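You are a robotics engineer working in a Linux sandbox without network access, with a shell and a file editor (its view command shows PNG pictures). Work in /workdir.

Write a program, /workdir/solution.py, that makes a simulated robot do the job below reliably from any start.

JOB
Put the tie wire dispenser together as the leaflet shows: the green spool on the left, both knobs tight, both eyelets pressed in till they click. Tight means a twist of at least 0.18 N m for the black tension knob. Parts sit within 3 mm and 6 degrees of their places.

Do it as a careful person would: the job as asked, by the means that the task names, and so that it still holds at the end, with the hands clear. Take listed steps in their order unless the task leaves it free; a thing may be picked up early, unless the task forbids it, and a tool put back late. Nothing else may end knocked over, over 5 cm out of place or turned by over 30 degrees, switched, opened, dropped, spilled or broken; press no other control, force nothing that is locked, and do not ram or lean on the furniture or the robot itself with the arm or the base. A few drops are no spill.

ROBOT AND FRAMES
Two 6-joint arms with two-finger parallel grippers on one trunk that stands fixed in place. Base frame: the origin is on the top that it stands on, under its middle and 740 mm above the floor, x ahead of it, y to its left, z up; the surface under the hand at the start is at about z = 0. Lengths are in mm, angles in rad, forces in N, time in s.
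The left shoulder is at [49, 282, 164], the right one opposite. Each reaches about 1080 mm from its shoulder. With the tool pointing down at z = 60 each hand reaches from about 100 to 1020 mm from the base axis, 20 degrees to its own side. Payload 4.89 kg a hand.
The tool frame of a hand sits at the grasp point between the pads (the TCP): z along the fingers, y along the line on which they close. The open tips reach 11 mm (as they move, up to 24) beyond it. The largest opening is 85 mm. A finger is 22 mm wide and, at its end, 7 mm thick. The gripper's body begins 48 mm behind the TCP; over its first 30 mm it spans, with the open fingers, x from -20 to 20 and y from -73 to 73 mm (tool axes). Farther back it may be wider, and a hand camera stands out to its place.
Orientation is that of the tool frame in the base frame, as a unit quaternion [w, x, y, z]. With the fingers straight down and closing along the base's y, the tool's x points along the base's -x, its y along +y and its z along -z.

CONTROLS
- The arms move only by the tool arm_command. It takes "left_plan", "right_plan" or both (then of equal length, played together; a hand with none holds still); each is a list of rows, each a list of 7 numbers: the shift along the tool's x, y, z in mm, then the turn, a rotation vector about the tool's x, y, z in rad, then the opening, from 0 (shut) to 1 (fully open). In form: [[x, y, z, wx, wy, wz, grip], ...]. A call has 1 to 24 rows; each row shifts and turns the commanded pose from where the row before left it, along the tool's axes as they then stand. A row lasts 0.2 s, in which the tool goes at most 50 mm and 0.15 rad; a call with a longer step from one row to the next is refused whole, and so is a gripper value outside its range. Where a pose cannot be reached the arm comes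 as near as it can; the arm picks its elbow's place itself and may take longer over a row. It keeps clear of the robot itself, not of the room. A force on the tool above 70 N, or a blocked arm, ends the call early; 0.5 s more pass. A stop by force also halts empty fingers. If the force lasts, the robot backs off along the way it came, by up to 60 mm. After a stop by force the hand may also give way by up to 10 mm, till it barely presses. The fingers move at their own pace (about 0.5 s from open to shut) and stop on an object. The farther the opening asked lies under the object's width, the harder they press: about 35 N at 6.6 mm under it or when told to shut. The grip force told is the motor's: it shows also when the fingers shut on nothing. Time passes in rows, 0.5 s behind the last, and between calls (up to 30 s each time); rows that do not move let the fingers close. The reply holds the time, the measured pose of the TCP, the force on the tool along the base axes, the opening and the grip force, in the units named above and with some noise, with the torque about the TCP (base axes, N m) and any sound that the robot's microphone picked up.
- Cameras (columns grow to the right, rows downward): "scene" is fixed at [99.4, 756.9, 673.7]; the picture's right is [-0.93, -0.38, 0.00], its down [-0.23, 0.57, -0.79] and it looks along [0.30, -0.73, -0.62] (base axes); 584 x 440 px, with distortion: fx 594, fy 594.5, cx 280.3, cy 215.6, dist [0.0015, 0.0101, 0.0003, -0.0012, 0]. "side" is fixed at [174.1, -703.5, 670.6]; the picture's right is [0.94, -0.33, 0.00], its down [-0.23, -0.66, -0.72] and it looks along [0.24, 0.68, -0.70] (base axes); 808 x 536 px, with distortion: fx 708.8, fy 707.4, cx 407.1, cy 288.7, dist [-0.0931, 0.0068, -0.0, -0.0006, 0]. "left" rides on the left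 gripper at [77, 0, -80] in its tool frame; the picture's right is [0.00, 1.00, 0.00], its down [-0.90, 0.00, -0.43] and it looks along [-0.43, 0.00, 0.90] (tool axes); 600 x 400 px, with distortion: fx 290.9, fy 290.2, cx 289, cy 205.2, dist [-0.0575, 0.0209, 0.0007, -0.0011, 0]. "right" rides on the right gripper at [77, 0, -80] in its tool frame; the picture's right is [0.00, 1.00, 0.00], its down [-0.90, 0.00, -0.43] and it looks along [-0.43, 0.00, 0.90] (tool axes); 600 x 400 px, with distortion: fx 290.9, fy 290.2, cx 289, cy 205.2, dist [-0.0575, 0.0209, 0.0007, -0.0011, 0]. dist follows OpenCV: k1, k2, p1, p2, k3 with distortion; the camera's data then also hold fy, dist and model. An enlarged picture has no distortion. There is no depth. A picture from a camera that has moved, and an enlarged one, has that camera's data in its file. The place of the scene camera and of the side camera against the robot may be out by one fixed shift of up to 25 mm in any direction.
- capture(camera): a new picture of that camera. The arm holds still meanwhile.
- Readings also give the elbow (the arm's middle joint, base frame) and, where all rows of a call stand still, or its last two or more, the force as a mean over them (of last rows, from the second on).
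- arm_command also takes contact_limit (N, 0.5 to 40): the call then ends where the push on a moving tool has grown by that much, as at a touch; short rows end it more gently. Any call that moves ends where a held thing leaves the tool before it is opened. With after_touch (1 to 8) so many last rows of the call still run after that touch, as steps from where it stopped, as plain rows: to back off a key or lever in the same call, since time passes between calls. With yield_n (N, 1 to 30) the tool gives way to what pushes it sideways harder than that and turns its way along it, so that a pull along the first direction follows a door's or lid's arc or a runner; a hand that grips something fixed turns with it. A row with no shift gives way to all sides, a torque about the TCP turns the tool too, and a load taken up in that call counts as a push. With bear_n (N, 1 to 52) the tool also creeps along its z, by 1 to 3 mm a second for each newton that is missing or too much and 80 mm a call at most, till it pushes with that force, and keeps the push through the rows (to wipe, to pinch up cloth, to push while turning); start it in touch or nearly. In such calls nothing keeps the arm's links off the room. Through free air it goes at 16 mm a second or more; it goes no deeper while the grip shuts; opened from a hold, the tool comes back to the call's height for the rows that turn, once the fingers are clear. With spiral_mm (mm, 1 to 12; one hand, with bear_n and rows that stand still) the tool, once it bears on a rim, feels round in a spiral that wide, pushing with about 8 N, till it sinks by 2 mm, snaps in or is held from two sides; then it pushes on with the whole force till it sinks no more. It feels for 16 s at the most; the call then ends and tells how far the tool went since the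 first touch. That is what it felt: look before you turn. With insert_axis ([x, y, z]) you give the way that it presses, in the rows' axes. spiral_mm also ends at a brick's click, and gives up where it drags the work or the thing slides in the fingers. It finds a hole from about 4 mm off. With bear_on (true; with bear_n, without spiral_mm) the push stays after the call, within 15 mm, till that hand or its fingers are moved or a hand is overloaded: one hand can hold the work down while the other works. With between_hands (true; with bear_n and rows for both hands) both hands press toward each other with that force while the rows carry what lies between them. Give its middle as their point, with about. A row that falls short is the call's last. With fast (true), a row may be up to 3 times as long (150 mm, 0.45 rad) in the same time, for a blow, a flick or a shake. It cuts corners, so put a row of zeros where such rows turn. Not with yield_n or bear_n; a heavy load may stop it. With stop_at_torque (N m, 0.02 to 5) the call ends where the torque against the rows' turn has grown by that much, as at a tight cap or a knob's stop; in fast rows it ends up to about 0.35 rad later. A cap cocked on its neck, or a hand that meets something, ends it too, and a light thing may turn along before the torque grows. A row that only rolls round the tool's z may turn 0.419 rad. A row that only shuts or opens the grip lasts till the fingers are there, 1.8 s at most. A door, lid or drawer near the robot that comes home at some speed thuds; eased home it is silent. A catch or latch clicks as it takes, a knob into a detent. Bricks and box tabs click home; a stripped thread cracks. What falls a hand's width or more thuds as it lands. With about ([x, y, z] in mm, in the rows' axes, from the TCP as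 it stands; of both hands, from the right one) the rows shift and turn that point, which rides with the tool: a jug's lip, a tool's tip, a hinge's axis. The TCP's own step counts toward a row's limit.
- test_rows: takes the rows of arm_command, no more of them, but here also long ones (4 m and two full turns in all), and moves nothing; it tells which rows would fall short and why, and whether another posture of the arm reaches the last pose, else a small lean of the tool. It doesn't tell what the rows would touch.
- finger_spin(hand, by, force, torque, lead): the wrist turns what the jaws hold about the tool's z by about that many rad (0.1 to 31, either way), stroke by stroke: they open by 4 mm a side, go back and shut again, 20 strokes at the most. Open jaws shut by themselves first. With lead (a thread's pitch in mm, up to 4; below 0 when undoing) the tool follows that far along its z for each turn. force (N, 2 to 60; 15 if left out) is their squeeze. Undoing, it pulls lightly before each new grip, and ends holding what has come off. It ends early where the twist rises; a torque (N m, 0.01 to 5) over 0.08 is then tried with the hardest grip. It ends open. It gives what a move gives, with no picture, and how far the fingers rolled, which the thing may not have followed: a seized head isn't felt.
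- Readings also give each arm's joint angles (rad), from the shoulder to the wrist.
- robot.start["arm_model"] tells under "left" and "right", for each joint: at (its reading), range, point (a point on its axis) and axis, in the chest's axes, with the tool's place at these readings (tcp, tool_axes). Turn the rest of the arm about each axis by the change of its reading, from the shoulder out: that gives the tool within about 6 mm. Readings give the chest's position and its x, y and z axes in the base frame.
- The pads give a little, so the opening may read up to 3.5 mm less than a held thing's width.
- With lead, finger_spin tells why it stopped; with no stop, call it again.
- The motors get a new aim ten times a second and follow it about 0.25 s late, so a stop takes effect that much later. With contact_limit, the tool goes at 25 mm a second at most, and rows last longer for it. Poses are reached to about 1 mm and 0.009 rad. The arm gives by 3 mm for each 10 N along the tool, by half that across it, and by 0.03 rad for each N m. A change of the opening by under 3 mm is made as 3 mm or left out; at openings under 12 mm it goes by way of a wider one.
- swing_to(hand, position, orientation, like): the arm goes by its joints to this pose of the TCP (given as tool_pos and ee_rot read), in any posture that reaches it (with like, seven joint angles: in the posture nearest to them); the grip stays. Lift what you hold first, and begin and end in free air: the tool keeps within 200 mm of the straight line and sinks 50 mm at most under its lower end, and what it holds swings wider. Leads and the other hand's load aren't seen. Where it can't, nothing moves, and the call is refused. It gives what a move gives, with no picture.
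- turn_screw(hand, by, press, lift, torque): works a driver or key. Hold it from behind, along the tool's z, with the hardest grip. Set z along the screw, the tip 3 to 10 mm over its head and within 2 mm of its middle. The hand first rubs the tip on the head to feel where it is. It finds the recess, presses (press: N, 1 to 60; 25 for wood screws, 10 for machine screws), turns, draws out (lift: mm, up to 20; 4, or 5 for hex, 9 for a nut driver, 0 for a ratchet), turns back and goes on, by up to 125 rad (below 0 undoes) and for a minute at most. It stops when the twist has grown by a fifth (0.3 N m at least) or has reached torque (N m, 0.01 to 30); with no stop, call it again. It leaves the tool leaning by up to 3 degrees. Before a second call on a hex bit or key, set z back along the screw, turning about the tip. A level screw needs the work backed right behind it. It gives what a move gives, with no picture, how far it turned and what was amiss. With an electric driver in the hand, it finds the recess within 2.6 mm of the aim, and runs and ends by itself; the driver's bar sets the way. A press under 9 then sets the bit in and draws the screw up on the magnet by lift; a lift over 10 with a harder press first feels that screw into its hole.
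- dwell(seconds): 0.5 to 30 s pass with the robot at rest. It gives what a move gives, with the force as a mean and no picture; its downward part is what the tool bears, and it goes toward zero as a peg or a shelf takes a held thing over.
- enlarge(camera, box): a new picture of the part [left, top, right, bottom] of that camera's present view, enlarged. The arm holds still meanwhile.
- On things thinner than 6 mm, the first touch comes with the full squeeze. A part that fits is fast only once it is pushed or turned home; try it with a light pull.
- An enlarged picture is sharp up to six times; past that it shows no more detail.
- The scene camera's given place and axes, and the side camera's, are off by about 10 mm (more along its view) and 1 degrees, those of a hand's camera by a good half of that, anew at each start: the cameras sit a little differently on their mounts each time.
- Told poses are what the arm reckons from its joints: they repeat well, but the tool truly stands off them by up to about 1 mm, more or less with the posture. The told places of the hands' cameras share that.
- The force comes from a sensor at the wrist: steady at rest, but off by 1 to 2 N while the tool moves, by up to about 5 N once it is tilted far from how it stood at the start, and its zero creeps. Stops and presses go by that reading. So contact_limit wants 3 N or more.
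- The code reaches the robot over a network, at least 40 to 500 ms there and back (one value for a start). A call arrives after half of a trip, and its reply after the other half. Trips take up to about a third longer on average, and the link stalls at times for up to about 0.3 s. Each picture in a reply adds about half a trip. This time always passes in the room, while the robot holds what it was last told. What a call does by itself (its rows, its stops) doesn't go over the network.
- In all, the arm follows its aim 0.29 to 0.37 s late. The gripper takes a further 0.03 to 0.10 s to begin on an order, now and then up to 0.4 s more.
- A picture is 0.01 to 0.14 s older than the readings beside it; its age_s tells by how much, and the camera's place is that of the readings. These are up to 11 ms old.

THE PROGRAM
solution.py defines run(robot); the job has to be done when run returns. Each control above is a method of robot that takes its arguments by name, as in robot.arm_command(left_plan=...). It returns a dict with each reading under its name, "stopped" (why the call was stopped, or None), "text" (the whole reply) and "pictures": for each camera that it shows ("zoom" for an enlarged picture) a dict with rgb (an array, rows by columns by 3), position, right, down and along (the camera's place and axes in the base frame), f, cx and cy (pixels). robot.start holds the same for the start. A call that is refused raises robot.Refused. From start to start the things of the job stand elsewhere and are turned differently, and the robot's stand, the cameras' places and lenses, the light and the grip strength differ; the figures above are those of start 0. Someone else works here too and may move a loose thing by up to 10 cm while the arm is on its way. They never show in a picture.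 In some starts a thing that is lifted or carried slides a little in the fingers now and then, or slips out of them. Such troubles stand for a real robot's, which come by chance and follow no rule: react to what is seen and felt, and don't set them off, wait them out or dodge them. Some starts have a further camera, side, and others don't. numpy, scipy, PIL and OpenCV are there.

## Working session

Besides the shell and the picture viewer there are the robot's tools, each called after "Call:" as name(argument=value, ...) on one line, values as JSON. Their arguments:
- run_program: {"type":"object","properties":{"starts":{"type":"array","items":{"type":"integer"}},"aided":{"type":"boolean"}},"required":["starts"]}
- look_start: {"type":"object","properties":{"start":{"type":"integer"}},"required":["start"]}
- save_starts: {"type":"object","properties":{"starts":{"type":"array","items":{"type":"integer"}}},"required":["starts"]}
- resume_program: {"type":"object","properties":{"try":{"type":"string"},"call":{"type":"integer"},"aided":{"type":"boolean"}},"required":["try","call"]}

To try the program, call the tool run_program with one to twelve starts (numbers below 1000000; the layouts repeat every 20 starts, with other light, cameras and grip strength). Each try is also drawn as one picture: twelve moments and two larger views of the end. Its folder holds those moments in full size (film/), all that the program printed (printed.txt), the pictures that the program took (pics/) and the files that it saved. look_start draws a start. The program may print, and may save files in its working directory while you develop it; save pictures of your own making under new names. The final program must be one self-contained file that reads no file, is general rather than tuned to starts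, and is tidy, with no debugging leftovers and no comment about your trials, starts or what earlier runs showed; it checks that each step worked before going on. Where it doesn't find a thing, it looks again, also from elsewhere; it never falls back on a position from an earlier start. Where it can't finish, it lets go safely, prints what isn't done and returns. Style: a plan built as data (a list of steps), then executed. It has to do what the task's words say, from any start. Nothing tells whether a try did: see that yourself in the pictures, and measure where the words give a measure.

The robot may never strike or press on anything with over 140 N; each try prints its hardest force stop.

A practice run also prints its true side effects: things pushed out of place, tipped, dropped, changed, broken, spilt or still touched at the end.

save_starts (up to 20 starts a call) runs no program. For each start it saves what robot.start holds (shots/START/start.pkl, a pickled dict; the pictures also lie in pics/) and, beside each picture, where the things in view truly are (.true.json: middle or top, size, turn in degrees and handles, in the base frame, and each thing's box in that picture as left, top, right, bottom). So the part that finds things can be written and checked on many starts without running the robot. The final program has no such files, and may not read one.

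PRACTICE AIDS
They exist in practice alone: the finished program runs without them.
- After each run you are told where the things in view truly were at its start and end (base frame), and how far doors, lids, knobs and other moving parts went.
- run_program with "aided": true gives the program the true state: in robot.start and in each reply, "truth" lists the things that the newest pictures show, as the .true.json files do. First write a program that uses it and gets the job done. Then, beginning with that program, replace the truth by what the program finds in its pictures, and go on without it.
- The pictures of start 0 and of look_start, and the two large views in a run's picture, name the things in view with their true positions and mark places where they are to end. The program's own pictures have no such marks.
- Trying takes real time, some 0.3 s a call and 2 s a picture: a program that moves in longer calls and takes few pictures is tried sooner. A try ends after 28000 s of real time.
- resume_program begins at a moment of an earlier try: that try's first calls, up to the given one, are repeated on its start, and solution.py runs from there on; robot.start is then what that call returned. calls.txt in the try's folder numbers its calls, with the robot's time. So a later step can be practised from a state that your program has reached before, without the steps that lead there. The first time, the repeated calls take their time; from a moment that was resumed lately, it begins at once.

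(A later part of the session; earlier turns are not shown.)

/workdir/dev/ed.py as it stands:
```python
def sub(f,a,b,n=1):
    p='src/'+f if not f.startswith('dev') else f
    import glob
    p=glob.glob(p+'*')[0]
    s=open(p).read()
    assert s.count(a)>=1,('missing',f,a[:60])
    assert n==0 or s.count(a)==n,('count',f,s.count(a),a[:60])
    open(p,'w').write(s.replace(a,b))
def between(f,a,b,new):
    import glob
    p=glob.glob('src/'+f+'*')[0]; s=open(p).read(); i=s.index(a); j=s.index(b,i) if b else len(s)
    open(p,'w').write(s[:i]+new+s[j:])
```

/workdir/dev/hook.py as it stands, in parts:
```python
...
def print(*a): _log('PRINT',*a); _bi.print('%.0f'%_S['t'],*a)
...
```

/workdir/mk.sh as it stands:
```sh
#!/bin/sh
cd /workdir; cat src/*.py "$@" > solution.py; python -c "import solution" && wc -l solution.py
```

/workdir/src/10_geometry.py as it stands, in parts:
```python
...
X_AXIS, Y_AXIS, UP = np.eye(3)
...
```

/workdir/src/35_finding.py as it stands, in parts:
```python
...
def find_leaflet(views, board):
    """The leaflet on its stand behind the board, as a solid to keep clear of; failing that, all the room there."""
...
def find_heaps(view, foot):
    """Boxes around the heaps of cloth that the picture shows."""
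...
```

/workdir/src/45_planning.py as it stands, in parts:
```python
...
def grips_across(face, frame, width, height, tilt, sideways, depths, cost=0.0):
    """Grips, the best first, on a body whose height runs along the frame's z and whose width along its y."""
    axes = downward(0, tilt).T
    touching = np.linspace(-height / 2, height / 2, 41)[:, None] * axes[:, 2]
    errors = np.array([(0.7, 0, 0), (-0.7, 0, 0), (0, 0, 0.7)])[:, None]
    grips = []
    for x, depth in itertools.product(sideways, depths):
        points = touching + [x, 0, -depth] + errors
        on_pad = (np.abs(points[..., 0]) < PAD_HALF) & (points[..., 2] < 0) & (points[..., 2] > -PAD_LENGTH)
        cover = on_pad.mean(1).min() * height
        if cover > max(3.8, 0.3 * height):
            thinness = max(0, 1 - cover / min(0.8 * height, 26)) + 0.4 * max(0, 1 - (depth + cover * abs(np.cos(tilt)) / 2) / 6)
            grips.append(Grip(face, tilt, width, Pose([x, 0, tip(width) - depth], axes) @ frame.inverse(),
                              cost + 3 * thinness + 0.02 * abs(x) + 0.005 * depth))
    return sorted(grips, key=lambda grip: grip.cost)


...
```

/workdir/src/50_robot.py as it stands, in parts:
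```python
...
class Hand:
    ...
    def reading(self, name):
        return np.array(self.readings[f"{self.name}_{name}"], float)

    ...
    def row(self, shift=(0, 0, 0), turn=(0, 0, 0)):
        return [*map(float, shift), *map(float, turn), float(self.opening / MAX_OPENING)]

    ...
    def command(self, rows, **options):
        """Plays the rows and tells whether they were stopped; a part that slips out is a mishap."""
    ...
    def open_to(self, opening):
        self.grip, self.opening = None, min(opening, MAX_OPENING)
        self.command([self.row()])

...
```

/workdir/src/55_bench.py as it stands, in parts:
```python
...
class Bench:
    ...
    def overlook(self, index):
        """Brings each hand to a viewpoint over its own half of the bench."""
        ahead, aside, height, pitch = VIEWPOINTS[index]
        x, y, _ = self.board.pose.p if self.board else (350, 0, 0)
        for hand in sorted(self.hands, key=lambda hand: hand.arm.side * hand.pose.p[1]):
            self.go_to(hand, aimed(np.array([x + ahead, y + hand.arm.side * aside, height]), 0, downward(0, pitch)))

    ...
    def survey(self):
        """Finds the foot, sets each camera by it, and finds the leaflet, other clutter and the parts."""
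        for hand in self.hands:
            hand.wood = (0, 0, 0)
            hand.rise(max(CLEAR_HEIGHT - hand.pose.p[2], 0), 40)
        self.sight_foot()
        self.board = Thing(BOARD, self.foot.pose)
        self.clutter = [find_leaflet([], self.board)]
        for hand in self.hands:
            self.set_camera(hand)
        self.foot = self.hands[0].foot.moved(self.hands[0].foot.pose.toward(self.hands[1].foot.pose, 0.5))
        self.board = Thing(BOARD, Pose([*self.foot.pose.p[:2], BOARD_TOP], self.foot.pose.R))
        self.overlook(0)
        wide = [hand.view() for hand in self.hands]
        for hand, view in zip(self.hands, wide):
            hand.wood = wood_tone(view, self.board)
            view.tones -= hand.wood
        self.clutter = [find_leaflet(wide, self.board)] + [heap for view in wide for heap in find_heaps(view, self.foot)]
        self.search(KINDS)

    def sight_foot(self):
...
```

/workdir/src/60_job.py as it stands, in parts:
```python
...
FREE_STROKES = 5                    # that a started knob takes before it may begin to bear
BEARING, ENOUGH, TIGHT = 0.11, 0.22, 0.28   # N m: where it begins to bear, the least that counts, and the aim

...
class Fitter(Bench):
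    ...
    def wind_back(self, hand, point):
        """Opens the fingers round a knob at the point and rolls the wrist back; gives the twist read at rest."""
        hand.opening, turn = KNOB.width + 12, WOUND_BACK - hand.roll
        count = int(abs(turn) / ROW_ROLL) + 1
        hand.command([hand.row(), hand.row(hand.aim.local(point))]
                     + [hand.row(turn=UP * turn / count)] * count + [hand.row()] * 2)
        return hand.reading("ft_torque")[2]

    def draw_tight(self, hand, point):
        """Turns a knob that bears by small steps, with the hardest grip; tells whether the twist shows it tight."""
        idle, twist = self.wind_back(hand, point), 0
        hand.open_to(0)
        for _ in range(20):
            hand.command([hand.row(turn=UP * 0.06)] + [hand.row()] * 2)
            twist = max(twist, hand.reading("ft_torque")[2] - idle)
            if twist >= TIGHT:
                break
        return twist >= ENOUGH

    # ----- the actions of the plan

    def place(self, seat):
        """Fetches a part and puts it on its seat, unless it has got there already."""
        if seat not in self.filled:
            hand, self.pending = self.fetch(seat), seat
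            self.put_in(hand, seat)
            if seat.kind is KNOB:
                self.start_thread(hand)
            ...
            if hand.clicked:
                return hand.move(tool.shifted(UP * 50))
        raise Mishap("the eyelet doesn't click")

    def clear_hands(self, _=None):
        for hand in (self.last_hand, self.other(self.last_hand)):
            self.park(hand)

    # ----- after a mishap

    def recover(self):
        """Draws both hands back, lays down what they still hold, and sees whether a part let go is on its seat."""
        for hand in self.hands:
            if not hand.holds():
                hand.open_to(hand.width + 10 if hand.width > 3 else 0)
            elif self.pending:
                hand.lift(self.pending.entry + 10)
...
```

```bash
cd /workdir && grep -A4 "> draw_tight" runs/021_start209/log.txt | head -6 | cut -c1-150; cat > solution.py <<'E'
import numpy as np
def run(robot):
    def knob():
        r=robot.enlarge(camera='right',box=[200,100,400,300])
        return [(round(t.get('yaw',0),1),np.round(t['centre'],2).tolist()) for t in r['truth'] if 'knob' in t['name'] and t['centre'][2]>100]
    print(robot.start['right_ft_torque'],knob())
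    robot.arm_command(right_plan=[[0,0,0,0,0,0,0]])
    for i in range(26):
        r=robot.arm_command(right_plan=[[0,0,0,0,0,0.06,0]]+[[0]*7]*2); T=[r['right_ft_torque'][2]]; h=r.get('heard')
        for _ in range(2): r=robot.arm_command(right_plan=[[0]*7]*6); T.append(r['right_ft_torque'][2])
        r=robot.dwell(seconds=2); T.append(r['right_ft_torque'][2])
        print(i,T,r['right_joint angles'][-1],knob(),h or '')
E
```

```text
 458.5   > draw_tight right [402.6  77.6 132.5]
 458.5    > wind_back right [402.6  77.6 132.5]
 460.6     c315 R 6  [402.7  77.6 132.6] F [ 0.4  0.2 -0.1] Tz -0.040 w 43.9 g 0.0 j6 -2.81   
 460.6    < wind_back -0.04
 462.4    c316 R 1  [402.5  77.9 132.9] F [0.1 0.6 0.1] Tz -0.030 w 32.0 g 43.5 j6 -2.81   
--
```

Call:
resume_program(try="021_start209", call=315, aided=true)

```text
start 209: the program ran to its end; ended at 671 s after 132 calls; force stops 0; side effects: ties knob1 is still touched; picture: runs/022_start209/film.png
truly, at the start (base frame, mm): wire guide bridge middle [465.0, -310.0, 30.0], turned -135.0 degrees; cork brake pad middle [199.0, 351.0, 12.0], turned 114.0 degrees; green wire spool middle [566.0, 396.0, 28.0], turned 93.0 degrees; blue thrust collar middle [287.0, 414.0, 20.0], turned -139.0 degrees; cork brake pad middle [186.0, 212.0, 5.0], turned 22.0 degrees; bare wire spool middle [431.0, 190.0, 39.0], turned 88.0 degrees; blue thrust collar middle [309.0, 294.0, 20.0], turned 113.0 degrees; black tension knob middle [191.0, -201.0, 8.0], turned 159.0 degrees; white guide eyelet middle [337.0, -185.0, 23.0], turned -178.0 degrees; black tension knob middle [248.0, -235.0, 22.0], turned 165.0 degrees; white guide eyelet middle [329.0, -361.0, 23.0], turned -92.0 degrees; tie wire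 leaflet middle [634.0, 12.0, 133.0], turned -91.0 degrees; red dispenser foot middle [375.0, 30.0, 62.0], turned -90.0 degrees; tie wire work board middle [365.0, 30.0, 14.0], turned -90.0 degrees
truly, at the end (base frame, mm): wire guide bridge middle [465.0, -310.0, 30.0], turned -135.0 degrees; cork brake pad middle [402.0, -18.0, 34.0], turned 93.0 degrees; green wire spool middle [403.0, 78.0, 64.0], turned -131.0 degrees; blue thrust collar middle [403.0, -18.0, 95.0], turned 146.0 degrees; cork brake pad middle [403.0, 78.0, 34.0], turned 9.0 degrees; bare wire spool middle [402.0, -18.0, 64.0], turned 58.0 degrees; blue thrust collar middle [402.0, 78.0, 95.0], turned 80.0 degrees; black tension knob middle [191.0, -201.0, 8.0], turned 159.0 degrees; white guide eyelet middle [337.0, -185.0, 23.0], turned -178.0 degrees; black tension knob middle [402.0, 78.0, 109.0], turned -51.0 degrees; white guide eyelet middle [329.0, -361.0, 23.0], turned -92.0 degrees; red dispenser foot middle [375.0, 30.0, 62.0], turned -90.0 degrees; tie wire work board middle [365.0, 30.0, 14.0], turned -90.0 degrees; tie wire leaflet middle [634.0, 12.0, 133.0], turned -91.0 degrees; orange work t-shirt middle [354.0, 608.0, 40.0], its own corners (two of the hem, then the upper outer ends) [[357.0, 726.0, 7.0], [365.0, 590.0, 1.0], [247.0, 707.0, 5.0], [420.0, 687.0, 1.0]], the middle of its top edge [334.0, 479.0, 10.0], 13% lying open
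[-0.02, 0.05, -0.04] [(-3.0, [402.0, 78.0, 109.0])]
0 [0.05, 0.03, 0.03, 0.02] -2.747 [(-6.0, [402.0, 78.0, 109.0])] 
1 [0.1, 0.03, 0.03, 0.04] -2.686 [(-10.0, [402.0, 78.0, 109.0])] 
2 [0.12, 0.05, 0.05, 0.03] -2.627 [(-13.0, [402.0, 78.0, 109.0])] 
3 [0.16, 0.05, 0.05, 0.05] -2.567 [(-17.0, [402.0, 78.0, 109.0])] 
4 [0.16, 0.06, 0.06, 0.05] -2.51 [(-20.0, [402.0, 78.0, 109.0])] 
5 [0.24, 0.12, -0.03, -0.13] -2.447 [(-23.0, [402.0, 78.0, 109.0])] 
6 [0.2, 0.13, 0.01, -0.13] -2.386 [(-26.0, [402.0, 78.0, 109.0])] 
7 [0.31, 0.06, 0.06, -0.04] -2.327 [(-26.0, [402.0, 78.0, 109.0])] 
8 [0.18, 0.04, -0.14, -0.05] -2.264 [(-26.0, [402.0, 78.0, 109.0])] 
9 [0.32, 0.05, 0.09, 0.06] -2.203 [(-27.0, [402.0, 78.0, 109.0])] 
10 [0.32, 0.16, 0.07, 0.08] -2.147 [(-29.0, [402.0, 78.0, 109.0])] 
11 [0.44, 0.18, 0.08, 0.08] -2.087 [(-32.0, [402.0, 78.0, 109.0])] 
12 [0.44, 0.19, 0.12, 0.09] -2.03 [(-35.0, [402.0, 78.0, 109.0])] 
13 [0.49, 0.16, 0.2, 0.11] -1.97 [(-38.0, [402.0, 78.0, 109.0])] 
14 [0.55, 0.32, 0.18, 0.14] -1.909 [(-41.0, [402.0, 78.0, 109.0])] 
15 [0.56, 0.29, 0.17, 0.2] -1.852 [(-43.0, [402.0, 78.0, 109.0])] 
16 [0.66, 0.29, 0.26, 0.15] -1.791 [(-46.0, [402.0, 78.0, 109.0])] 
17 [0.65, 0.37, 0.25, 0.26] -1.73 [(-49.0, [402.0, 78.0, 109.0])] 
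18 [0.62, 0.28, 0.21, 0.17] -1.67 [(-49.0, [402.0, 78.0, 109.0])] 
19 [0.49, 0.2, 0.18, 0.11] -1.611 [(-50.0, [402.0, 78.0, 109.0])] 
20 [0.46, 0.22, 0.12, 0.09] -1.552 [(-50.0, [402.0, 78.0, 109.0])] 
21 [0.34, 0.18, 0.05, -0.04] -1.491 [(-51.0, [402.0, 78.0, 109.0])] 
22 [0.17, 0.01, -0.05, -0.08] -1.422 [(-51.0, [402.0, 78.0, 109.0])] 
23 [0.26, -0.1, -0.13, -0.1] -1.36 [(-51.0, [402.0, 78.0, 109.0])] 
24 [0.09, -0.09, -0.11, -0.18] -1.302 [(-50.0, [402.0, 78.0, 109.0])] 
25 [0.37, 0.17, 0.09, 0.16] -1.246 [(-51.0, [402.0, 78.0, 109.0])]
```

```bash
cd /workdir && cat > /tmp/e.py <<'E'
exec(open('dev/ed.py').read())
sub('60','0.11, 0.22, 0.28 ','0.11, 0.22, 0.32 ')
between('60','        idle, twist = self.wind_back(hand, point), 0','    # ----- the actions','''        idle, twists = self.wind_back(hand, point), [0]
        hand.open_to(0)
        for _ in range(20):
            hand.command([hand.row(turn=UP * 0.06)] + [hand.row()] * 2)
            twists.append(hand.reading("ft_torque")[2] - idle)
            confirmed = sorted(twists)[-2]
            if confirmed >= TIGHT or twists[-1] > 1.4 * TIGHT:
                break
        return confirmed >= ENOUGH

''')
sub('60','''        """Turns a knob that bears by small steps, with the hardest grip; tells whether the twist shows it tight."""''',
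'''        """Turns a knob that bears by small steps, with the hardest grip; tells whether two twists show it tight."""''')
between('60','    def clear_hands(self','    # ----- after a mishap','''    def clear_hands(self):
        """Takes both hands up and away, each to its own side."""
        self.overlook(0)

''')
E
python /tmp/e.py; ./mk.sh; awk 'length>120{print FILENAME": "FNR": "length}' src/*.py; python -m pyflakes solution.py 2>/dev/null | head; cat src/30_vision.py src/35_finding.py
```

```text
2010 solution.py
src/35_finding.py: 231: 121
src/45_planning.py: 67: 128
src/55_bench.py: 111: 121


# ---------------------------------------------------------------------------
# Pictures: edges, colours, and fitting shapes to them
# ---------------------------------------------------------------------------
class View:
    """An enlarged picture of a hand's camera.

    mount corrects the camera's told place, tones are taken against the reference,
    and screens are things known to stand in the way.
    """

    def __init__(self, picture, mount=Pose(), reference=(0, 0, 0), screens=()):
        u, _, vt = np.linalg.svd(np.array([picture[axis] for axis in ("right", "down", "along")]).T)
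        self.told = Pose(picture["position"], u @ vt)
        self.camera = self.told @ mount
        self.f, self.middle = picture["f"], np.array([picture["cx"], picture["cy"]])
        self.size = np.array(picture["rgb"].shape[1::-1])
        self.screens = list(screens)
        level = np.log(cv2.GaussianBlur(picture["rgb"].astype(np.float32), (0, 0), 0.9) + 18)
        light = level.mean(2)
        hue = cv2.GaussianBlur(level - light[..., None], (0, 0), 0.9)
        self.tones = np.dstack([light, 1.6 * (hue[..., 0] - hue[..., 1]), 2.4 * hue[..., 2]])
        self.tones -= np.float32(reference)
        self.edge_maps = lru_cache(4)(self.edge_maps)

    def project(self, points):
        x = self.camera.local(points)
        return self.f * x[..., :2] / np.maximum(x[..., 2:], 1) + self.middle

    def on_level(self, pixels, z):
        """Where the rays through the pixels meet the level z."""
        x = (np.asarray(pixels, float) - self.middle) / self.f
        ray = np.concatenate([x, np.ones_like(x[..., :1])], -1) @ self.camera.R.T
        return self.camera.p + ray * (z - self.camera.p[2]) / np.minimum(ray[..., 2:], -0.05)

    def shows(self, pixels, margin=4):
        return ((pixels > margin) & (pixels < self.size - 1 - margin)).all(-1)

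    def grain(self, point):
        """The size of a pixel at that point."""
        return max(self.camera.local(point)[2], 1) / self.f

    def sample(self, image, pixels):
        pixels = pixels.astype(np.float32)
        return cv2.remap(image, pixels[..., 0], pixels[..., 1], cv2.INTER_LINEAR, borderMode=cv2.BORDER_REPLICATE)

    def outline(self, thing):
        """A thing's visible edge points, their pixels and normals, and how many there should be to judge it by."""
        points, tangents = thing.edges(self.camera.p)
        pixels = self.project(points)
        along = self.project(points + 0.1 * tangents) - pixels
        shown = self.shows(pixels) & (norm(along) > 0.03 / self.grain(thing.pose.p))
        due = max(0.7 * shown.sum(), 30)
        for screen in self.screens:
            shown[shown] = ~screen.hides(points[shown], self.camera.p, 1.0)
        return points[shown], pixels[shown], unit(along[shown])[:, ::-1] * [1, -1], max(shown.sum(), due)

    def trace(self, pixels, normals, reach):
        """Offset and strength of the likeliest edge within reach pixels along each normal."""
        steps = np.arange(-reach - 2, reach + 3)
        track = pixels[:, None] + steps[:, None] * normals[:, None]
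        across = normals[:, None, ::-1] * [1, -1]
        profile = np.mean([self.sample(self.tones, track + s * across) for s in (-1.5, 0, 1.5)], axis=0)
        slope = norm(profile[:, 2:] - profile[:, :-2]) / 2
        before, here, after = slope[:, :-2], slope[:, 1:-1], slope[:, 2:]
        offset = steps[2:-2] + 0.5 * (before - after) / np.minimum(before - 2 * here + after, -1e-9)
        peak = (here >= before) & (here > after) & (here > 0.012)
        merit = peak * np.sqrt(np.minimum(here, 0.15)) * np.exp(-0.5 * (offset / (0.6 * reach)) ** 2)
        best = np.arange(len(pixels)), merit.argmax(1)
        return offset[best], here[best] * (merit[best] > 0)

    def misfit(self, thing, reach):
        """Edge points, their gaps (mm) to the picture's edges, the gaps' gradients, and weights."""
        points, pixels, normals, _ = self.outline(thing)
        if len(points) == 0:
            return points, np.zeros(0), points, np.zeros(0)
        grain = self.grain(points.mean(0))
        offset, strength = self.trace(pixels, normals, int(np.clip(reach / grain, 2, 40)))
        x = self.camera.local(points)
        gradient = np.column_stack([normals, -np.sum(normals * x[:, :2], 1) / x[:, 2]])
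        gradient *= grain * self.f / x[:, 2:]
        return points, np.where(strength > 0, offset * grain, 0), gradient, np.minimum(strength / 0.05, 1)

    def match(self, thing):
        """The share, 0 to 1, of a thing's outline that the picture bears out, give or take a millimetre.

        Edges of each bearing count alike, so that long sides can't make up for missing ends.
        """
        tolerance = max(0.4, 0.9 * self.grain(thing.pose.p))
        thing = fit(thing, [self], (4 * tolerance,), (1, 1) + (FIXED,) * 4, self.camera.R)
        _, gap, gradient, weight = self.misfit(thing, 2 * tolerance)
        normals = unit(gradient[:, :2])
        shares = np.sum(normals @ np.linalg.inv(normals.T @ normals + 0.1 * np.eye(2)) * normals, 1) / 2
        return shares @ (np.sqrt(weight) * np.exp(-0.5 * (gap / tolerance) ** 2)) * len(gap) / self.outline(thing)[3]

    def edge_maps(self, shrink):
        """For eight directions, how near each pixel of the shrunk picture lies to such an edge."""
        tones = cv2.resize(self.tones, None, fx=1 / shrink, fy=1 / shrink, interpolation=cv2.INTER_AREA)
        gx, gy = (cv2.Sobel(tones, cv2.CV_32F, dx, 1 - dx) / 8 for dx in (1, 0))
        xx, xy, yy = (gx * gx).sum(2), (gx * gy).sum(2), (gy * gy).sum(2)
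        bearing, strength = 0.5 * np.arctan2(2 * xy, xx - yy), np.sqrt(xx + yy)
        grid = np.dstack(np.meshgrid(*map(np.arange, strength.shape[::-1])))
        normal = np.dstack([np.cos(bearing), np.sin(bearing)])
        crest = (strength >= self.sample(strength, grid + normal)) & (strength >= self.sample(strength, grid - normal))
        value = crest * np.clip((strength - 0.008) / 0.04, 0, 1)
        maps = [cv2.dilate((value * np.cos(bearing - k * np.pi / 8) ** 16).astype(np.float32), CROSS) for k in range(8)]
        return np.array([cv2.GaussianBlur(m, (0, 0), 0.8) for m in maps])


CROSS = cv2.getStructuringElement(cv2.MORPH_CROSS, (3, 3))
FREE, FIXED = 0.0, 1e4
LEVER = 30.0        # mm that a turn of one radian counts as


def robust_step(jacobian, gap, weight, scale, stiffness, strain):
    """A least-squares step that discounts outliers and is drawn toward undoing the strain."""
    step = np.zeros(len(stiffness))
    for _ in range(6):
        w = weight / (1 + ((gap - jacobian @ step) / scale) ** 2)
        step = np.linalg.solve(jacobian.T @ (jacobian * w[:, None]) + np.diag(stiffness + 0.03),
                               jacobian.T @ (w * gap) - stiffness * strain)
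    return step


def fit(thing, views, reaches, stiffness=(FREE,) * 6, axes=np.eye(3)):
    """Moves a thing till its outline lies on the pictures' edges, looking within each reach (mm) in turn.

    stiffness ties it to where it was: along, then about, the given axes.
    Several pictures may disagree a little: each is given an offset of its own.
    """
    start, offsets = thing.pose, np.zeros((len(views), 2))
    stiffness = np.concatenate([stiffness, np.full(offsets.size, 4.0 if len(views) > 1 else FIXED)])
    for reach in reaches:
        pose = thing.pose
        found = [view.misfit(thing.moved(pose.shifted(view.camera.R[:, :2] @ offset)), reach)
                 for view, offset in zip(views, offsets)]
        points, gap, weight = (np.concatenate([f[i] for f in found]) for i in (0, 1, 3))
        gradient = np.concatenate([f[2] @ view.camera.R.T for f, view in zip(found, views)])
        jacobian = np.hstack([gradient @ axes, np.cross(points - pose.p, gradient) @ axes / LEVER,
                              block_diag(*[f[2][:, :2] for f in found])])
        strain = np.concatenate([(pose.p - start.p) @ axes, rotvec(pose.R @ start.R.T) @ axes * LEVER, *offsets])
        step = robust_step(jacobian, gap, weight, max(0.15, reach / 4), stiffness, strain)
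        thing = thing.moved(Pose(pose.p + axes @ step[:3], rot(axes @ step[3:6] / LEVER) @ pose.R))
        offsets += step[6:].reshape(-1, 2)
    return thing


def sweep(view, guesses, span, cell, keep):
    """Slides each guess across the picture by up to span (mm), in cells of that size; gives the best few."""
    grain = view.grain(guesses[0].pose.p)
    shrink = max(1.0, round(2 * cell / grain) / 2)
    cells = int(span / grain / shrink) + 1
    maps = np.pad(view.edge_maps(shrink), [(0, 0), (cells, cells), (cells, cells)])
    windows = np.lib.stride_tricks.sliding_window_view(maps, (2 * cells + 1,) * 2, axis=(1, 2))
    results = []
    for guess in guesses:
        _, pixels, normals, due = view.outline(guess)
        if len(pixels) < 20:
            continue
        u, v = np.minimum((pixels + 0.5) / shrink, np.array(windows.shape[2:0:-1]) - 1).astype(int).T
        direction = np.round(np.arctan2(normals[:, 1], normals[:, 0]) * 8 / np.pi).astype(int) % 8
        votes = windows[direction, v, u].sum(0) / due
        row, column = np.unravel_index(votes.argmax(), votes.shape)
        shift = (np.array([column, row]) - cells) * shrink * view.grain(guess.pose.p)
        results.append((votes.max(), guess.moved(guess.pose.shifted(view.camera.R[:, :2] @ shift))))
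    return [thing for _, thing in sorted(results, key=lambda r: -r[0])[:keep]]


def triangulate(guess, views, span, cell):
    """Moves a guess to where the rays meet along which it best fits each picture."""
    normal, moment = np.eye(3) / 200, guess.pose.p / 200
    for view in views:
        for seen in sweep(view, [guess], span, cell, 1):
            ray = unit(seen.pose.p - view.camera.p)
            across = np.eye(3) - np.outer(ray, ray)
            normal, moment = normal + across, moment + across @ seen.pose.p
    return guess.moved(Pose(np.linalg.solve(normal, moment), guess.pose.R))


def calibrate(foot, views):
    """Fits the foot's place and the camera's mount together; gives both."""
    foot, sightings = foot.moved(Pose([*foot.pose.p[:2], BOARD_TOP], foot.pose.R)), []
    for view in views:
        guesses = [foot.moved(Pose(foot.pose.p + view.camera.z * depth, rot(UP * yaw) @ foot.pose.R))
                   for depth in np.linspace(-18, 18, 7) for yaw in (-0.035, 0, 0.035)]
        fits = [fit(guess, [view], (2.5, 2, 1.5, 1.5, 1, 1), (0, 0, 0, 2, 2, 0))
                for guess in sweep(view, guesses, 25, 1.0, 3)]
        sightings.append(view.camera.inverse() @ max(fits or [foot], key=view.match).pose)
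    mount, strain = Pose(), np.zeros(10)
    lever = np.array([1, 1, 1, 80, 1, 1, 1, 200, 200, 200])
    stiffness = np.array([0, 0, 2, 0] + [0.03] * 6)
    for turn, scale in enumerate((20, 4, 1, 0.5, 0.4, 0.3, 0.25, 0.2, 0.15, 0.15)):
        rows = []
        for view, sighting in zip(views, sightings):
            view.camera = view.told @ mount
            seen = view.camera @ sighting if turn < 3 else foot.pose
            points, gap, local, weight = view.misfit(foot.moved(seen), min(4 * scale, 1.5))
            gradient = local @ view.camera.R.T
            gap = gap + np.sum(gradient * (points - foot.pose.world(seen.local(points))), 1)
            rows.append(np.column_stack([gap, weight, gradient, np.cross(points - foot.pose.p, gradient)[:, 2],
                                         -local, np.cross(local, view.camera.local(points))]))
        rows = np.concatenate(rows)
        step = robust_step(rows[:, 2:] / lever, rows[:, 0], rows[:, 1], scale, stiffness, strain)
        strain += step
        step = step / lever
        foot = foot.moved(Pose(foot.pose.p + step[:3], rot(UP * step[3]) @ foot.pose.R))
        mount = mount @ Pose(step[4:7], rot(step[7:]))
    for view in views:
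        view.camera = view.told @ mount
    return foot, mount


# ---------------------------------------------------------------------------
# Finding things in pictures
# ---------------------------------------------------------------------------
# Ranges of lightness, red over green, and blue, against the wood of the board.
COLOURS = {
    "cork": [(-1.6, 0.15, -0.7), (0.2, 0.48, -0.15)],
    "blue": [(-2.0, -1.6, 0.72), (0.6, -0.4, 2.4)],
    "green": [(-2.0, -2.2, 0.2), (0.3, -0.62, 1.1)],
    "black": [(-2.4, -0.42, 0.0), (0.2, 0.03, 0.62)],
    "white": [(-0.75, -0.42, -0.03), (1.2, 0.02, 0.6)],
    "grey": [(-1.6, -0.48, 0.12), (1.0, -0.06, 0.7)],
    "cloth": [(-1.6, 0.42, -1.1), (0.4, 1.2, -0.3)],
}
CELL = 1.5
GRID = np.dstack(np.meshgrid(np.arange(40, 720, CELL), np.arange(-800, 800, CELL), [22.0])).astype(np.float32)
GOOD_MATCH = 0.6


def coloured(tones, colour):
    low, high = COLOURS[colour]
    return ((tones >= low) & (tones <= high)).all(-1)


def from_above(view):
    """The picture's tones laid out on GRID, and where it shows any."""
    pixels = view.project(GRID)
    return view.sample(view.tones, pixels), view.shows(pixels)


def patches(mask, least_area):
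    """The smallest rectangle (middle, sides, yaw) around each large patch of a mask on GRID."""
    mask = cv2.morphologyEx(mask.astype(np.uint8), cv2.MORPH_OPEN, np.ones((7, 7)))
    for contour in cv2.findContours(mask, cv2.RETR_EXTERNAL, cv2.CHAIN_APPROX_SIMPLE)[0]:
        if cv2.contourArea(contour) * CELL ** 2 > least_area:
            middle, sides, degrees = cv2.minAreaRect(GRID[contour[:, 0, 1], contour[:, 0, 0], :2])
            yield middle, np.array(sides), np.radians(degrees)


def find_foot(view):
    """The foot, roughly, as a red oblong of its size; None if the picture shows none."""
    tones, shown = from_above(view)
    redness = tones[..., 1] + 0.4 * tones[..., 2]
    guesses = []
    for level in np.median(redness[shown]) + np.arange(0.2, 0.7, 0.1):
        for middle, sides, yaw in patches(shown & (redness > level), 15000):
            if norm(np.sort(sides) - [130, 190]) < 35:
                yaw += np.pi / 2 * (sides[0] > sides[1])
                guesses += [Thing(FOOT, Pose([*middle, BOARD_TOP], rot(UP * (yaw + half)))) for half in (0, np.pi)]
    fits = [fit(foot, [view], (5, 4, 3, 2), (0, 0, 0.3, FIXED, FIXED, 0)) for foot in guesses]
    return max((foot for foot in fits if view.match(foot) > 0.4), key=view.match, default=None)


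def find_leaflet(views, board):
    """The leaflet on its stand behind the board, as a solid to keep clear of; failing that, all the room there."""
    guesses = [Thing(SHEET, board.pose @ Pose([170, y, -BOARD_TOP], rot(UP * yaw) @ rot(Y_AXIS * SHEET_LEAN)))
               for y in range(-180, 181, 30) for yaw in (-0.06, -0.03, 0, 0.03, 0.06)]
    fits = [fit(sheet, views, (8, 6, 4, 3), (0, 0, 1, FIXED, 1, 0))
            for view in views for sheet in sweep(view, guesses, 20, 3, 3)]
    sheet = max(fits, key=lambda sheet: mean_match(sheet, views), default=None)
    if sheet and mean_match(sheet, views) > 0.7:
        return Thing(LEAFLET, sheet.pose)
    return Thing(BEHIND_BOARD, guesses[len(guesses) // 2].pose)


def wood_tone(view, foot):
    """The board's tone in this picture, against which colours are judged."""
    spots = np.array([(x, y, 0) for x in range(-150, 131, 20) for y in range(-410, 411, 20) if abs(y) > 110])
    pixels = view.project(foot.pose.world(spots))
    return np.median(view.sample(view.tones, pixels[view.shows(pixels)][None])[0], axis=0)


def find_heaps(view, foot):
    """Boxes around the heaps of cloth that the picture shows."""
    tones, shown = from_above(view)
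    shown &= foot.shape.distance(foot.pose.local(GRID)) > 30
    return [Thing(Shape(boxes=[(-x, x, -y, y, 0, 45), (25 - x, x - 25, 25 - y, y - 25, 0, 130)], spacing=20),
                  Pose([*middle, 0], rot(UP * yaw)))
            for middle, sides, yaw in patches(shown & coloured(tones, "cloth"), 8000) for x, y in [sides / 2]]


def on_grid(view, points):
    """The cells of GRID at which the points show."""
    eye = view.camera.p
    crossings = eye + (points - eye) * (GRID[0, 0, 2] - eye[2]) / np.minimum(points[:, 2:] - eye[2], -1)
    return np.round((crossings - GRID[0, 0])[:, :2] / CELL).astype(np.int32)


def near_edges(things, view, width):
    """Where on GRID the things' edges show."""
    mask = np.zeros(GRID.shape[:2], np.uint8)
    for thing in things:
        points, tangents = thing.edges(view.camera.p)
        ends = np.stack([on_grid(view, points + s * tangents) for s in (-8, 8)], 1)
        cv2.polylines(mask, list(ends), False, 1, int(width / CELL))
    return mask > 0


def round_leads(kind, view, board):
    """Places where a patch of a round part's colour and size stands out from board or table, each with its merit."""
    def share(mask, widths):
        return cv2.blur((mask & shown).astype(np.float32), (int(widths * kind.width / CELL) | 1,) * 2)

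    tones, shown = from_above(view)
    corners = board.pose.world([(*BOARD.boxes[0, :2][[0, 1], ends], 0) for ends in ((0, 0), (0, 1), (1, 1), (1, 0))])
    on_board = cv2.fillConvexPoly(np.zeros(shown.shape, np.uint8), on_grid(view, corners), 1) > 0
    wood, table = (np.median(tones[shown & where], axis=0) if (shown & where).any() else 0
                   for where in (on_board, ~on_board & coloured(tones, "grey")))
    levels = np.clip((tones - np.where(on_board[..., None], wood, table)) * 60 + 128, 0, 255).astype(np.uint8)
    contrast = (levels.astype(np.float32) - cv2.medianBlur(levels, 2 * int(1.3 * kind.width) + 1)) / 60
    mask = coloured(tones, kind.colour)
    dark = coloured(tones, "black") & (norm(contrast) > 0.2) & (on_board | (contrast[..., 0] < 0))
    if kind.colour == "white":
        mask &= contrast[..., 0] > 0.12
    elif kind.colour == "cork":
        mask &= board.shape.distance(board.pose.local(GRID + [0, 0, 2])) > 2.1
    elif kind is KNOB:
        mask = dark
    elif kind.shape is SPOOL:
        mask = dark | coloured(tones, "green")
    merit = share(mask, 0.8) - 1.5 * share(mask, 2.0)
    if kind.shape is SPOOL:
        greenness = np.minimum(3 * share(coloured(tones, "green"), 1.5), 0.2)
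        merit = share(mask, 1.0) - share(mask, 2.4) + (greenness if kind is GREEN_SPOOL else -greenness)
    merit = cv2.GaussianBlur(merit, (0, 0), 2)
    peaks = (merit > 0.12) & (merit == cv2.dilate(merit, np.ones((int(1.2 * kind.width / CELL) | 1,) * 2)))
    return [(m, part_at(kind, Pose(p))) for m, p in zip(merit[peaks], GRID[peaks])]


def bar_leads(view, fixtures):
    """Places and bearings of long straight edges beside something grey, each with its merit."""
    tones, shown = from_above(view)
    unknown = cv2.erode(shown.astype(np.uint8), np.ones((5, 5))).astype(bool) & ~near_edges(fixtures, view, 7)
    grey = cv2.dilate(coloured(tones, "grey").astype(np.uint8), np.ones((5, 5))) > 0
    leads = []
    for channel in (0, 2):
        levels = np.clip(tones[..., channel] * 130 + 140, 0, 255).astype(np.uint8)
        segments = cv2.createLineSegmentDetector().detect(levels)[0]
        for a, b in [] if segments is None else segments.reshape(-1, 2, 2):
            if 40 < norm(b - a) * CELL < 190:
                column, row = np.clip(line(a, b, 2)[0], 0, np.array(grey.shape[::-1]) - 1).astype(int).T
                share = np.mean((unknown & grey)[row, column])
                if share > 0.6:
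                    axes = rot(UP * np.arctan2(a[0] - b[0], b[1] - a[1]))
                    leads.append((share * norm(b - a) * CELL / 170,
                                  part_at(BRIDGE, Pose(GRID[row, column].mean(0), axes))))
    return leads


def attitudes(lead, view):
    """The ways in which a part might lie where a lead shows."""
    kind, pixel = lead.kind, view.project(lead.pose.p)
    if kind is BRIDGE:
        bearing = np.arctan2(-lead.pose.R[0, 1], lead.pose.R[1, 1])
        rolls = [0, 180] + [s * r for s in (-1, 1) for r in (25, 45, 57, 68, 80, 92, 110)]
        return [lead.moved(Pose(view.on_level(pixel, 20 + 45 * max(np.cos(roll), 0)),
                                rot(UP * (bearing + yaw)) @ rot(X_AXIS * pitch) @ rot(Y_AXIS * roll)))
                for roll in np.radians(rolls) for pitch in (-0.14, 0, 0.14) for yaw in (-0.03, 0, 0.03)]
    count = 110 if kind.reversible else 220
    z = np.linspace(1, 0 if kind.reversible else -1, count)
    bearing = np.arange(count) * np.pi * (3 - 5 ** 0.5)
    axes = np.column_stack([np.sqrt(1 - z * z) * np.cos(bearing), np.sqrt(1 - z * z) * np.sin(bearing), z])
    return [lead.moved(Pose(lead.pose.p, turn_onto(UP, axis))) for axis in axes]


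def colour_agrees(part, view):
    """Whether the part's surface shows, and in its colour."""
    kind, eye = part.kind, view.camera.p
    if kind is BRIDGE:
        skin = [line([x, -80, z], [x, 80, z], 5)[0] for x, z in ((11, 0), (-11, 0), (7, 4), (-7, 4), (0, -4))]
    elif kind.shape is SPOOL:
        skin = [circle(0, 0, z, 26.4, 36)[0] for z in (-12, 0, 12)]
    else:
        skin = [circle(0, 0, s * kind.height / 2, 0.38 * kind.width, 24)[0] for s in (-1, 1)]
        skin += [circle(0, 0, 0, kind.width / 2, 24)[0]]
    points = part.pose.world(np.concatenate(skin))
    for screen, grow in [(part, -0.15)] + [(screen, 1.0) for screen in view.screens]:
        points = points[~screen.hides(points, eye, grow)]
    pixels = view.project(points)
    pixels = pixels[view.shows(pixels)]
    facing = abs(part.pose.z @ unit(eye - part.pose.p))
    if len(pixels) < 8 or kind.shape is SPOOL and facing > 0.982 or kind is PAD and facing < 0.35:
        return False
    tones = view.sample(view.tones, pixels[None])[0]
    if kind is BARE_SPOOL:
        return np.mean(coloured(tones, GREEN_SPOOL.colour)) < 0.05
    return np.mean(coloured(tones, kind.colour)) > (0.55 if kind is BRIDGE else 0.35)


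def mean_match(thing, views):
    return np.mean([view.match(thing) for view in views])


def fineness(kind):
    """The size of a sweep's cells for this kind, and the reaches of the fit that follows."""
    cell = 1.6 if kind is BRIDGE else kind.shape.radius / 22
    return cell, np.array([3, 2, 1.5, 1, 1, 0.7, 0.7]) * np.clip(cell, 0.7, 1.3)


def recognise(guesses, views, span):
    """The part as it best fits the views, starting from the guesses; None if they don't bear it out.

    A part that may as well be standing upright is taken to be so.
    """
    def merit(part):
        sunk = -min(part.points[:, 2].min(), *(screen.distance(part.points, 0).min() for screen in views[0].screens))
        return mean_match(part, views) - 0.02 * max(sunk - 9, 0)

    kind = guesses[0].kind
    cell, reaches = fineness(kind)
    sightings = [fit(guess, [view], reaches[:5]) for view in views for guess in sweep(view, guesses, span, cell, 7)]
    fits = [fit(triangulate(sighting, views, 15, cell), views, reaches[1:]) for sighting in sightings]
    if not fits:
        return None
    best = max(fits, key=merit)
    if kind.reversible and best.pose.z[2] < 0:
        best = best.moved(best.pose @ Pose(R=rot(X_AXIS * np.pi)))
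    if best.pose.z[2] > 0.85:
        level = turn_onto(best.pose.z, UP) @ best.pose.R
        top = best.pose.world([0, 0, kind.height / 2])
        upright = fit(best.moved(Pose(top - UP * kind.height / 2, level)), views, reaches, (0, 0, 0, FIXED, FIXED, 0))
        if merit(upright) > merit(best) - (0.09 if len(views) == 1 else 0.03):
            best = upright
    if min(view.match(best) for view in views) > GOOD_MATCH - 0.08 and merit(best) > GOOD_MATCH:
        return best if any(colour_agrees(best, view) for view in views) else None
    return None


def refit(thing, view, span, stiffness, axes=np.eye(3), yaws=(0,)):
    """A thing whose place is known to within span, and its turn about the third axis to within yaws, as it fits best."""
    cell, reaches = fineness(thing.kind or BRIDGE)
    guesses = [thing.moved(Pose(thing.pose.p, rot(axes[:, 2] * yaw) @ thing.pose.R)) for yaw in yaws]
    weights = axes @ np.diag(np.add(stiffness[:3], 0.3)) @ axes.T
    starts = [thing]
    for seen in sweep(view, guesses, span, min(cell, 0.8), 3):
        ray = seen.pose.p - view.camera.p
        depth = (thing.pose.p - seen.pose.p) @ weights @ ray / (ray @ weights @ ray)
        starts.append(thing.moved(seen.pose.shifted(ray * depth)))
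    return max((fit(start, [view], reaches[1:], stiffness, axes) for start in starts), key=view.match)


def fit_held(part, view):
    """A part in the fingers, which may have slid down or swung between them; None if the view doesn't bear it out."""
    def tried(slides, swings, stiffness):
        pivot = view.tool @ Pose([0, 0, 15])
        swung = [pivot @ Pose(R=rot(Y_AXIS * swing)) @ pivot.inverse() @ part.pose for swing in swings]
        return [refit(part.moved(pose.shifted(-UP * slide)), view, 10, (stiffness,) * 3 + (10, 0.5, 10), view.tool.R)
                for pose in swung for slide in slides]

    def merit(seen):
        shift, swing = seen.pose.gap(part.pose)
        return view.match(seen) - 0.002 * shift - 0.1 * np.sqrt(swing)

    best = max(tried([0], (0, -0.1, 0.1), 3), key=merit)
    if view.match(best) < 0.76 or np.any(np.greater(best.pose.gap(part.pose), (3, 0.15))):
        best = max([best] + tried((0, 6, 12, 18), np.linspace(-0.75, 0.75, 9), 0.4), key=merit)
    return best if view.match(best) > (0.45 if part.kind is BRIDGE else 0.6) else None


def come_to_rest(part, supports, eye):
    """The part moved along the line of sight onto what bears it, if that takes but a few millimetres."""
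    gap = min(support.distance(part.points).min() for support in supports) - 0.2
    ray = part.pose.p - eye
    return part.moved(part.pose.shifted(ray * gap / -ray[2])) if -7 < gap < 3 else part
```

```bash
cd /workdir && cat > /tmp/e.py <<'E'
exec(open('dev/ed.py').read())
sub('35','''"""A thing whose place is known to within span, and its turn about the third axis to within yaws, as it fits best."""''',
'''"""The best fit of a thing whose place is known to within span, its turn about the third axis to within yaws."""''')
sub('45','''            thinness = max(0, 1 - cover / min(0.8 * height, 26)) + 0.4 * max(0, 1 - (depth + cover * abs(np.cos(tilt)) / 2) / 6)
''','''            reach = depth + cover * abs(np.cos(tilt)) / 2
            thinness = max(0, 1 - cover / min(0.8 * height, 26)) + 0.4 * max(0, 1 - reach / 6)
''')
sub('55','''        self.clutter = [find_leaflet(wide, self.board)] + [heap for view in wide for heap in find_heaps(view, self.foot)]
''','''        self.clutter = [find_leaflet(wide, self.board)]
        self.clutter += [heap for view in wide for heap in find_heaps(view, self.foot)]
''')
E
python /tmp/e.py; ./mk.sh; awk 'length>120{print FILENAME": "FNR": "length}' src/*.py; python - <<'E'
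import re
s=open('/workdir/solution.py').read()
names=set(re.findall(r'\b[A-Za-z_][A-Za-z_0-9]{2,}\b',s))
import ast
t=ast.parse(s); defs=[]
for n in ast.walk(t):
    if isinstance(n,(ast.FunctionDef,ast.ClassDef)): defs.append(n.name)
for n in t.body:
    if isinstance(n,ast.Assign): defs+=[x.id for tg in n.targets for x in ast.walk(tg) if isinstance(x,ast.Name)]
print([d for d in defs if len(re.findall(r'\b'+d+r'\b',s))<2])
E
cp solution.py /workdir/dev/clean_v1.py
```

```text
2012 solution.py
['run', '__matmul__']
```

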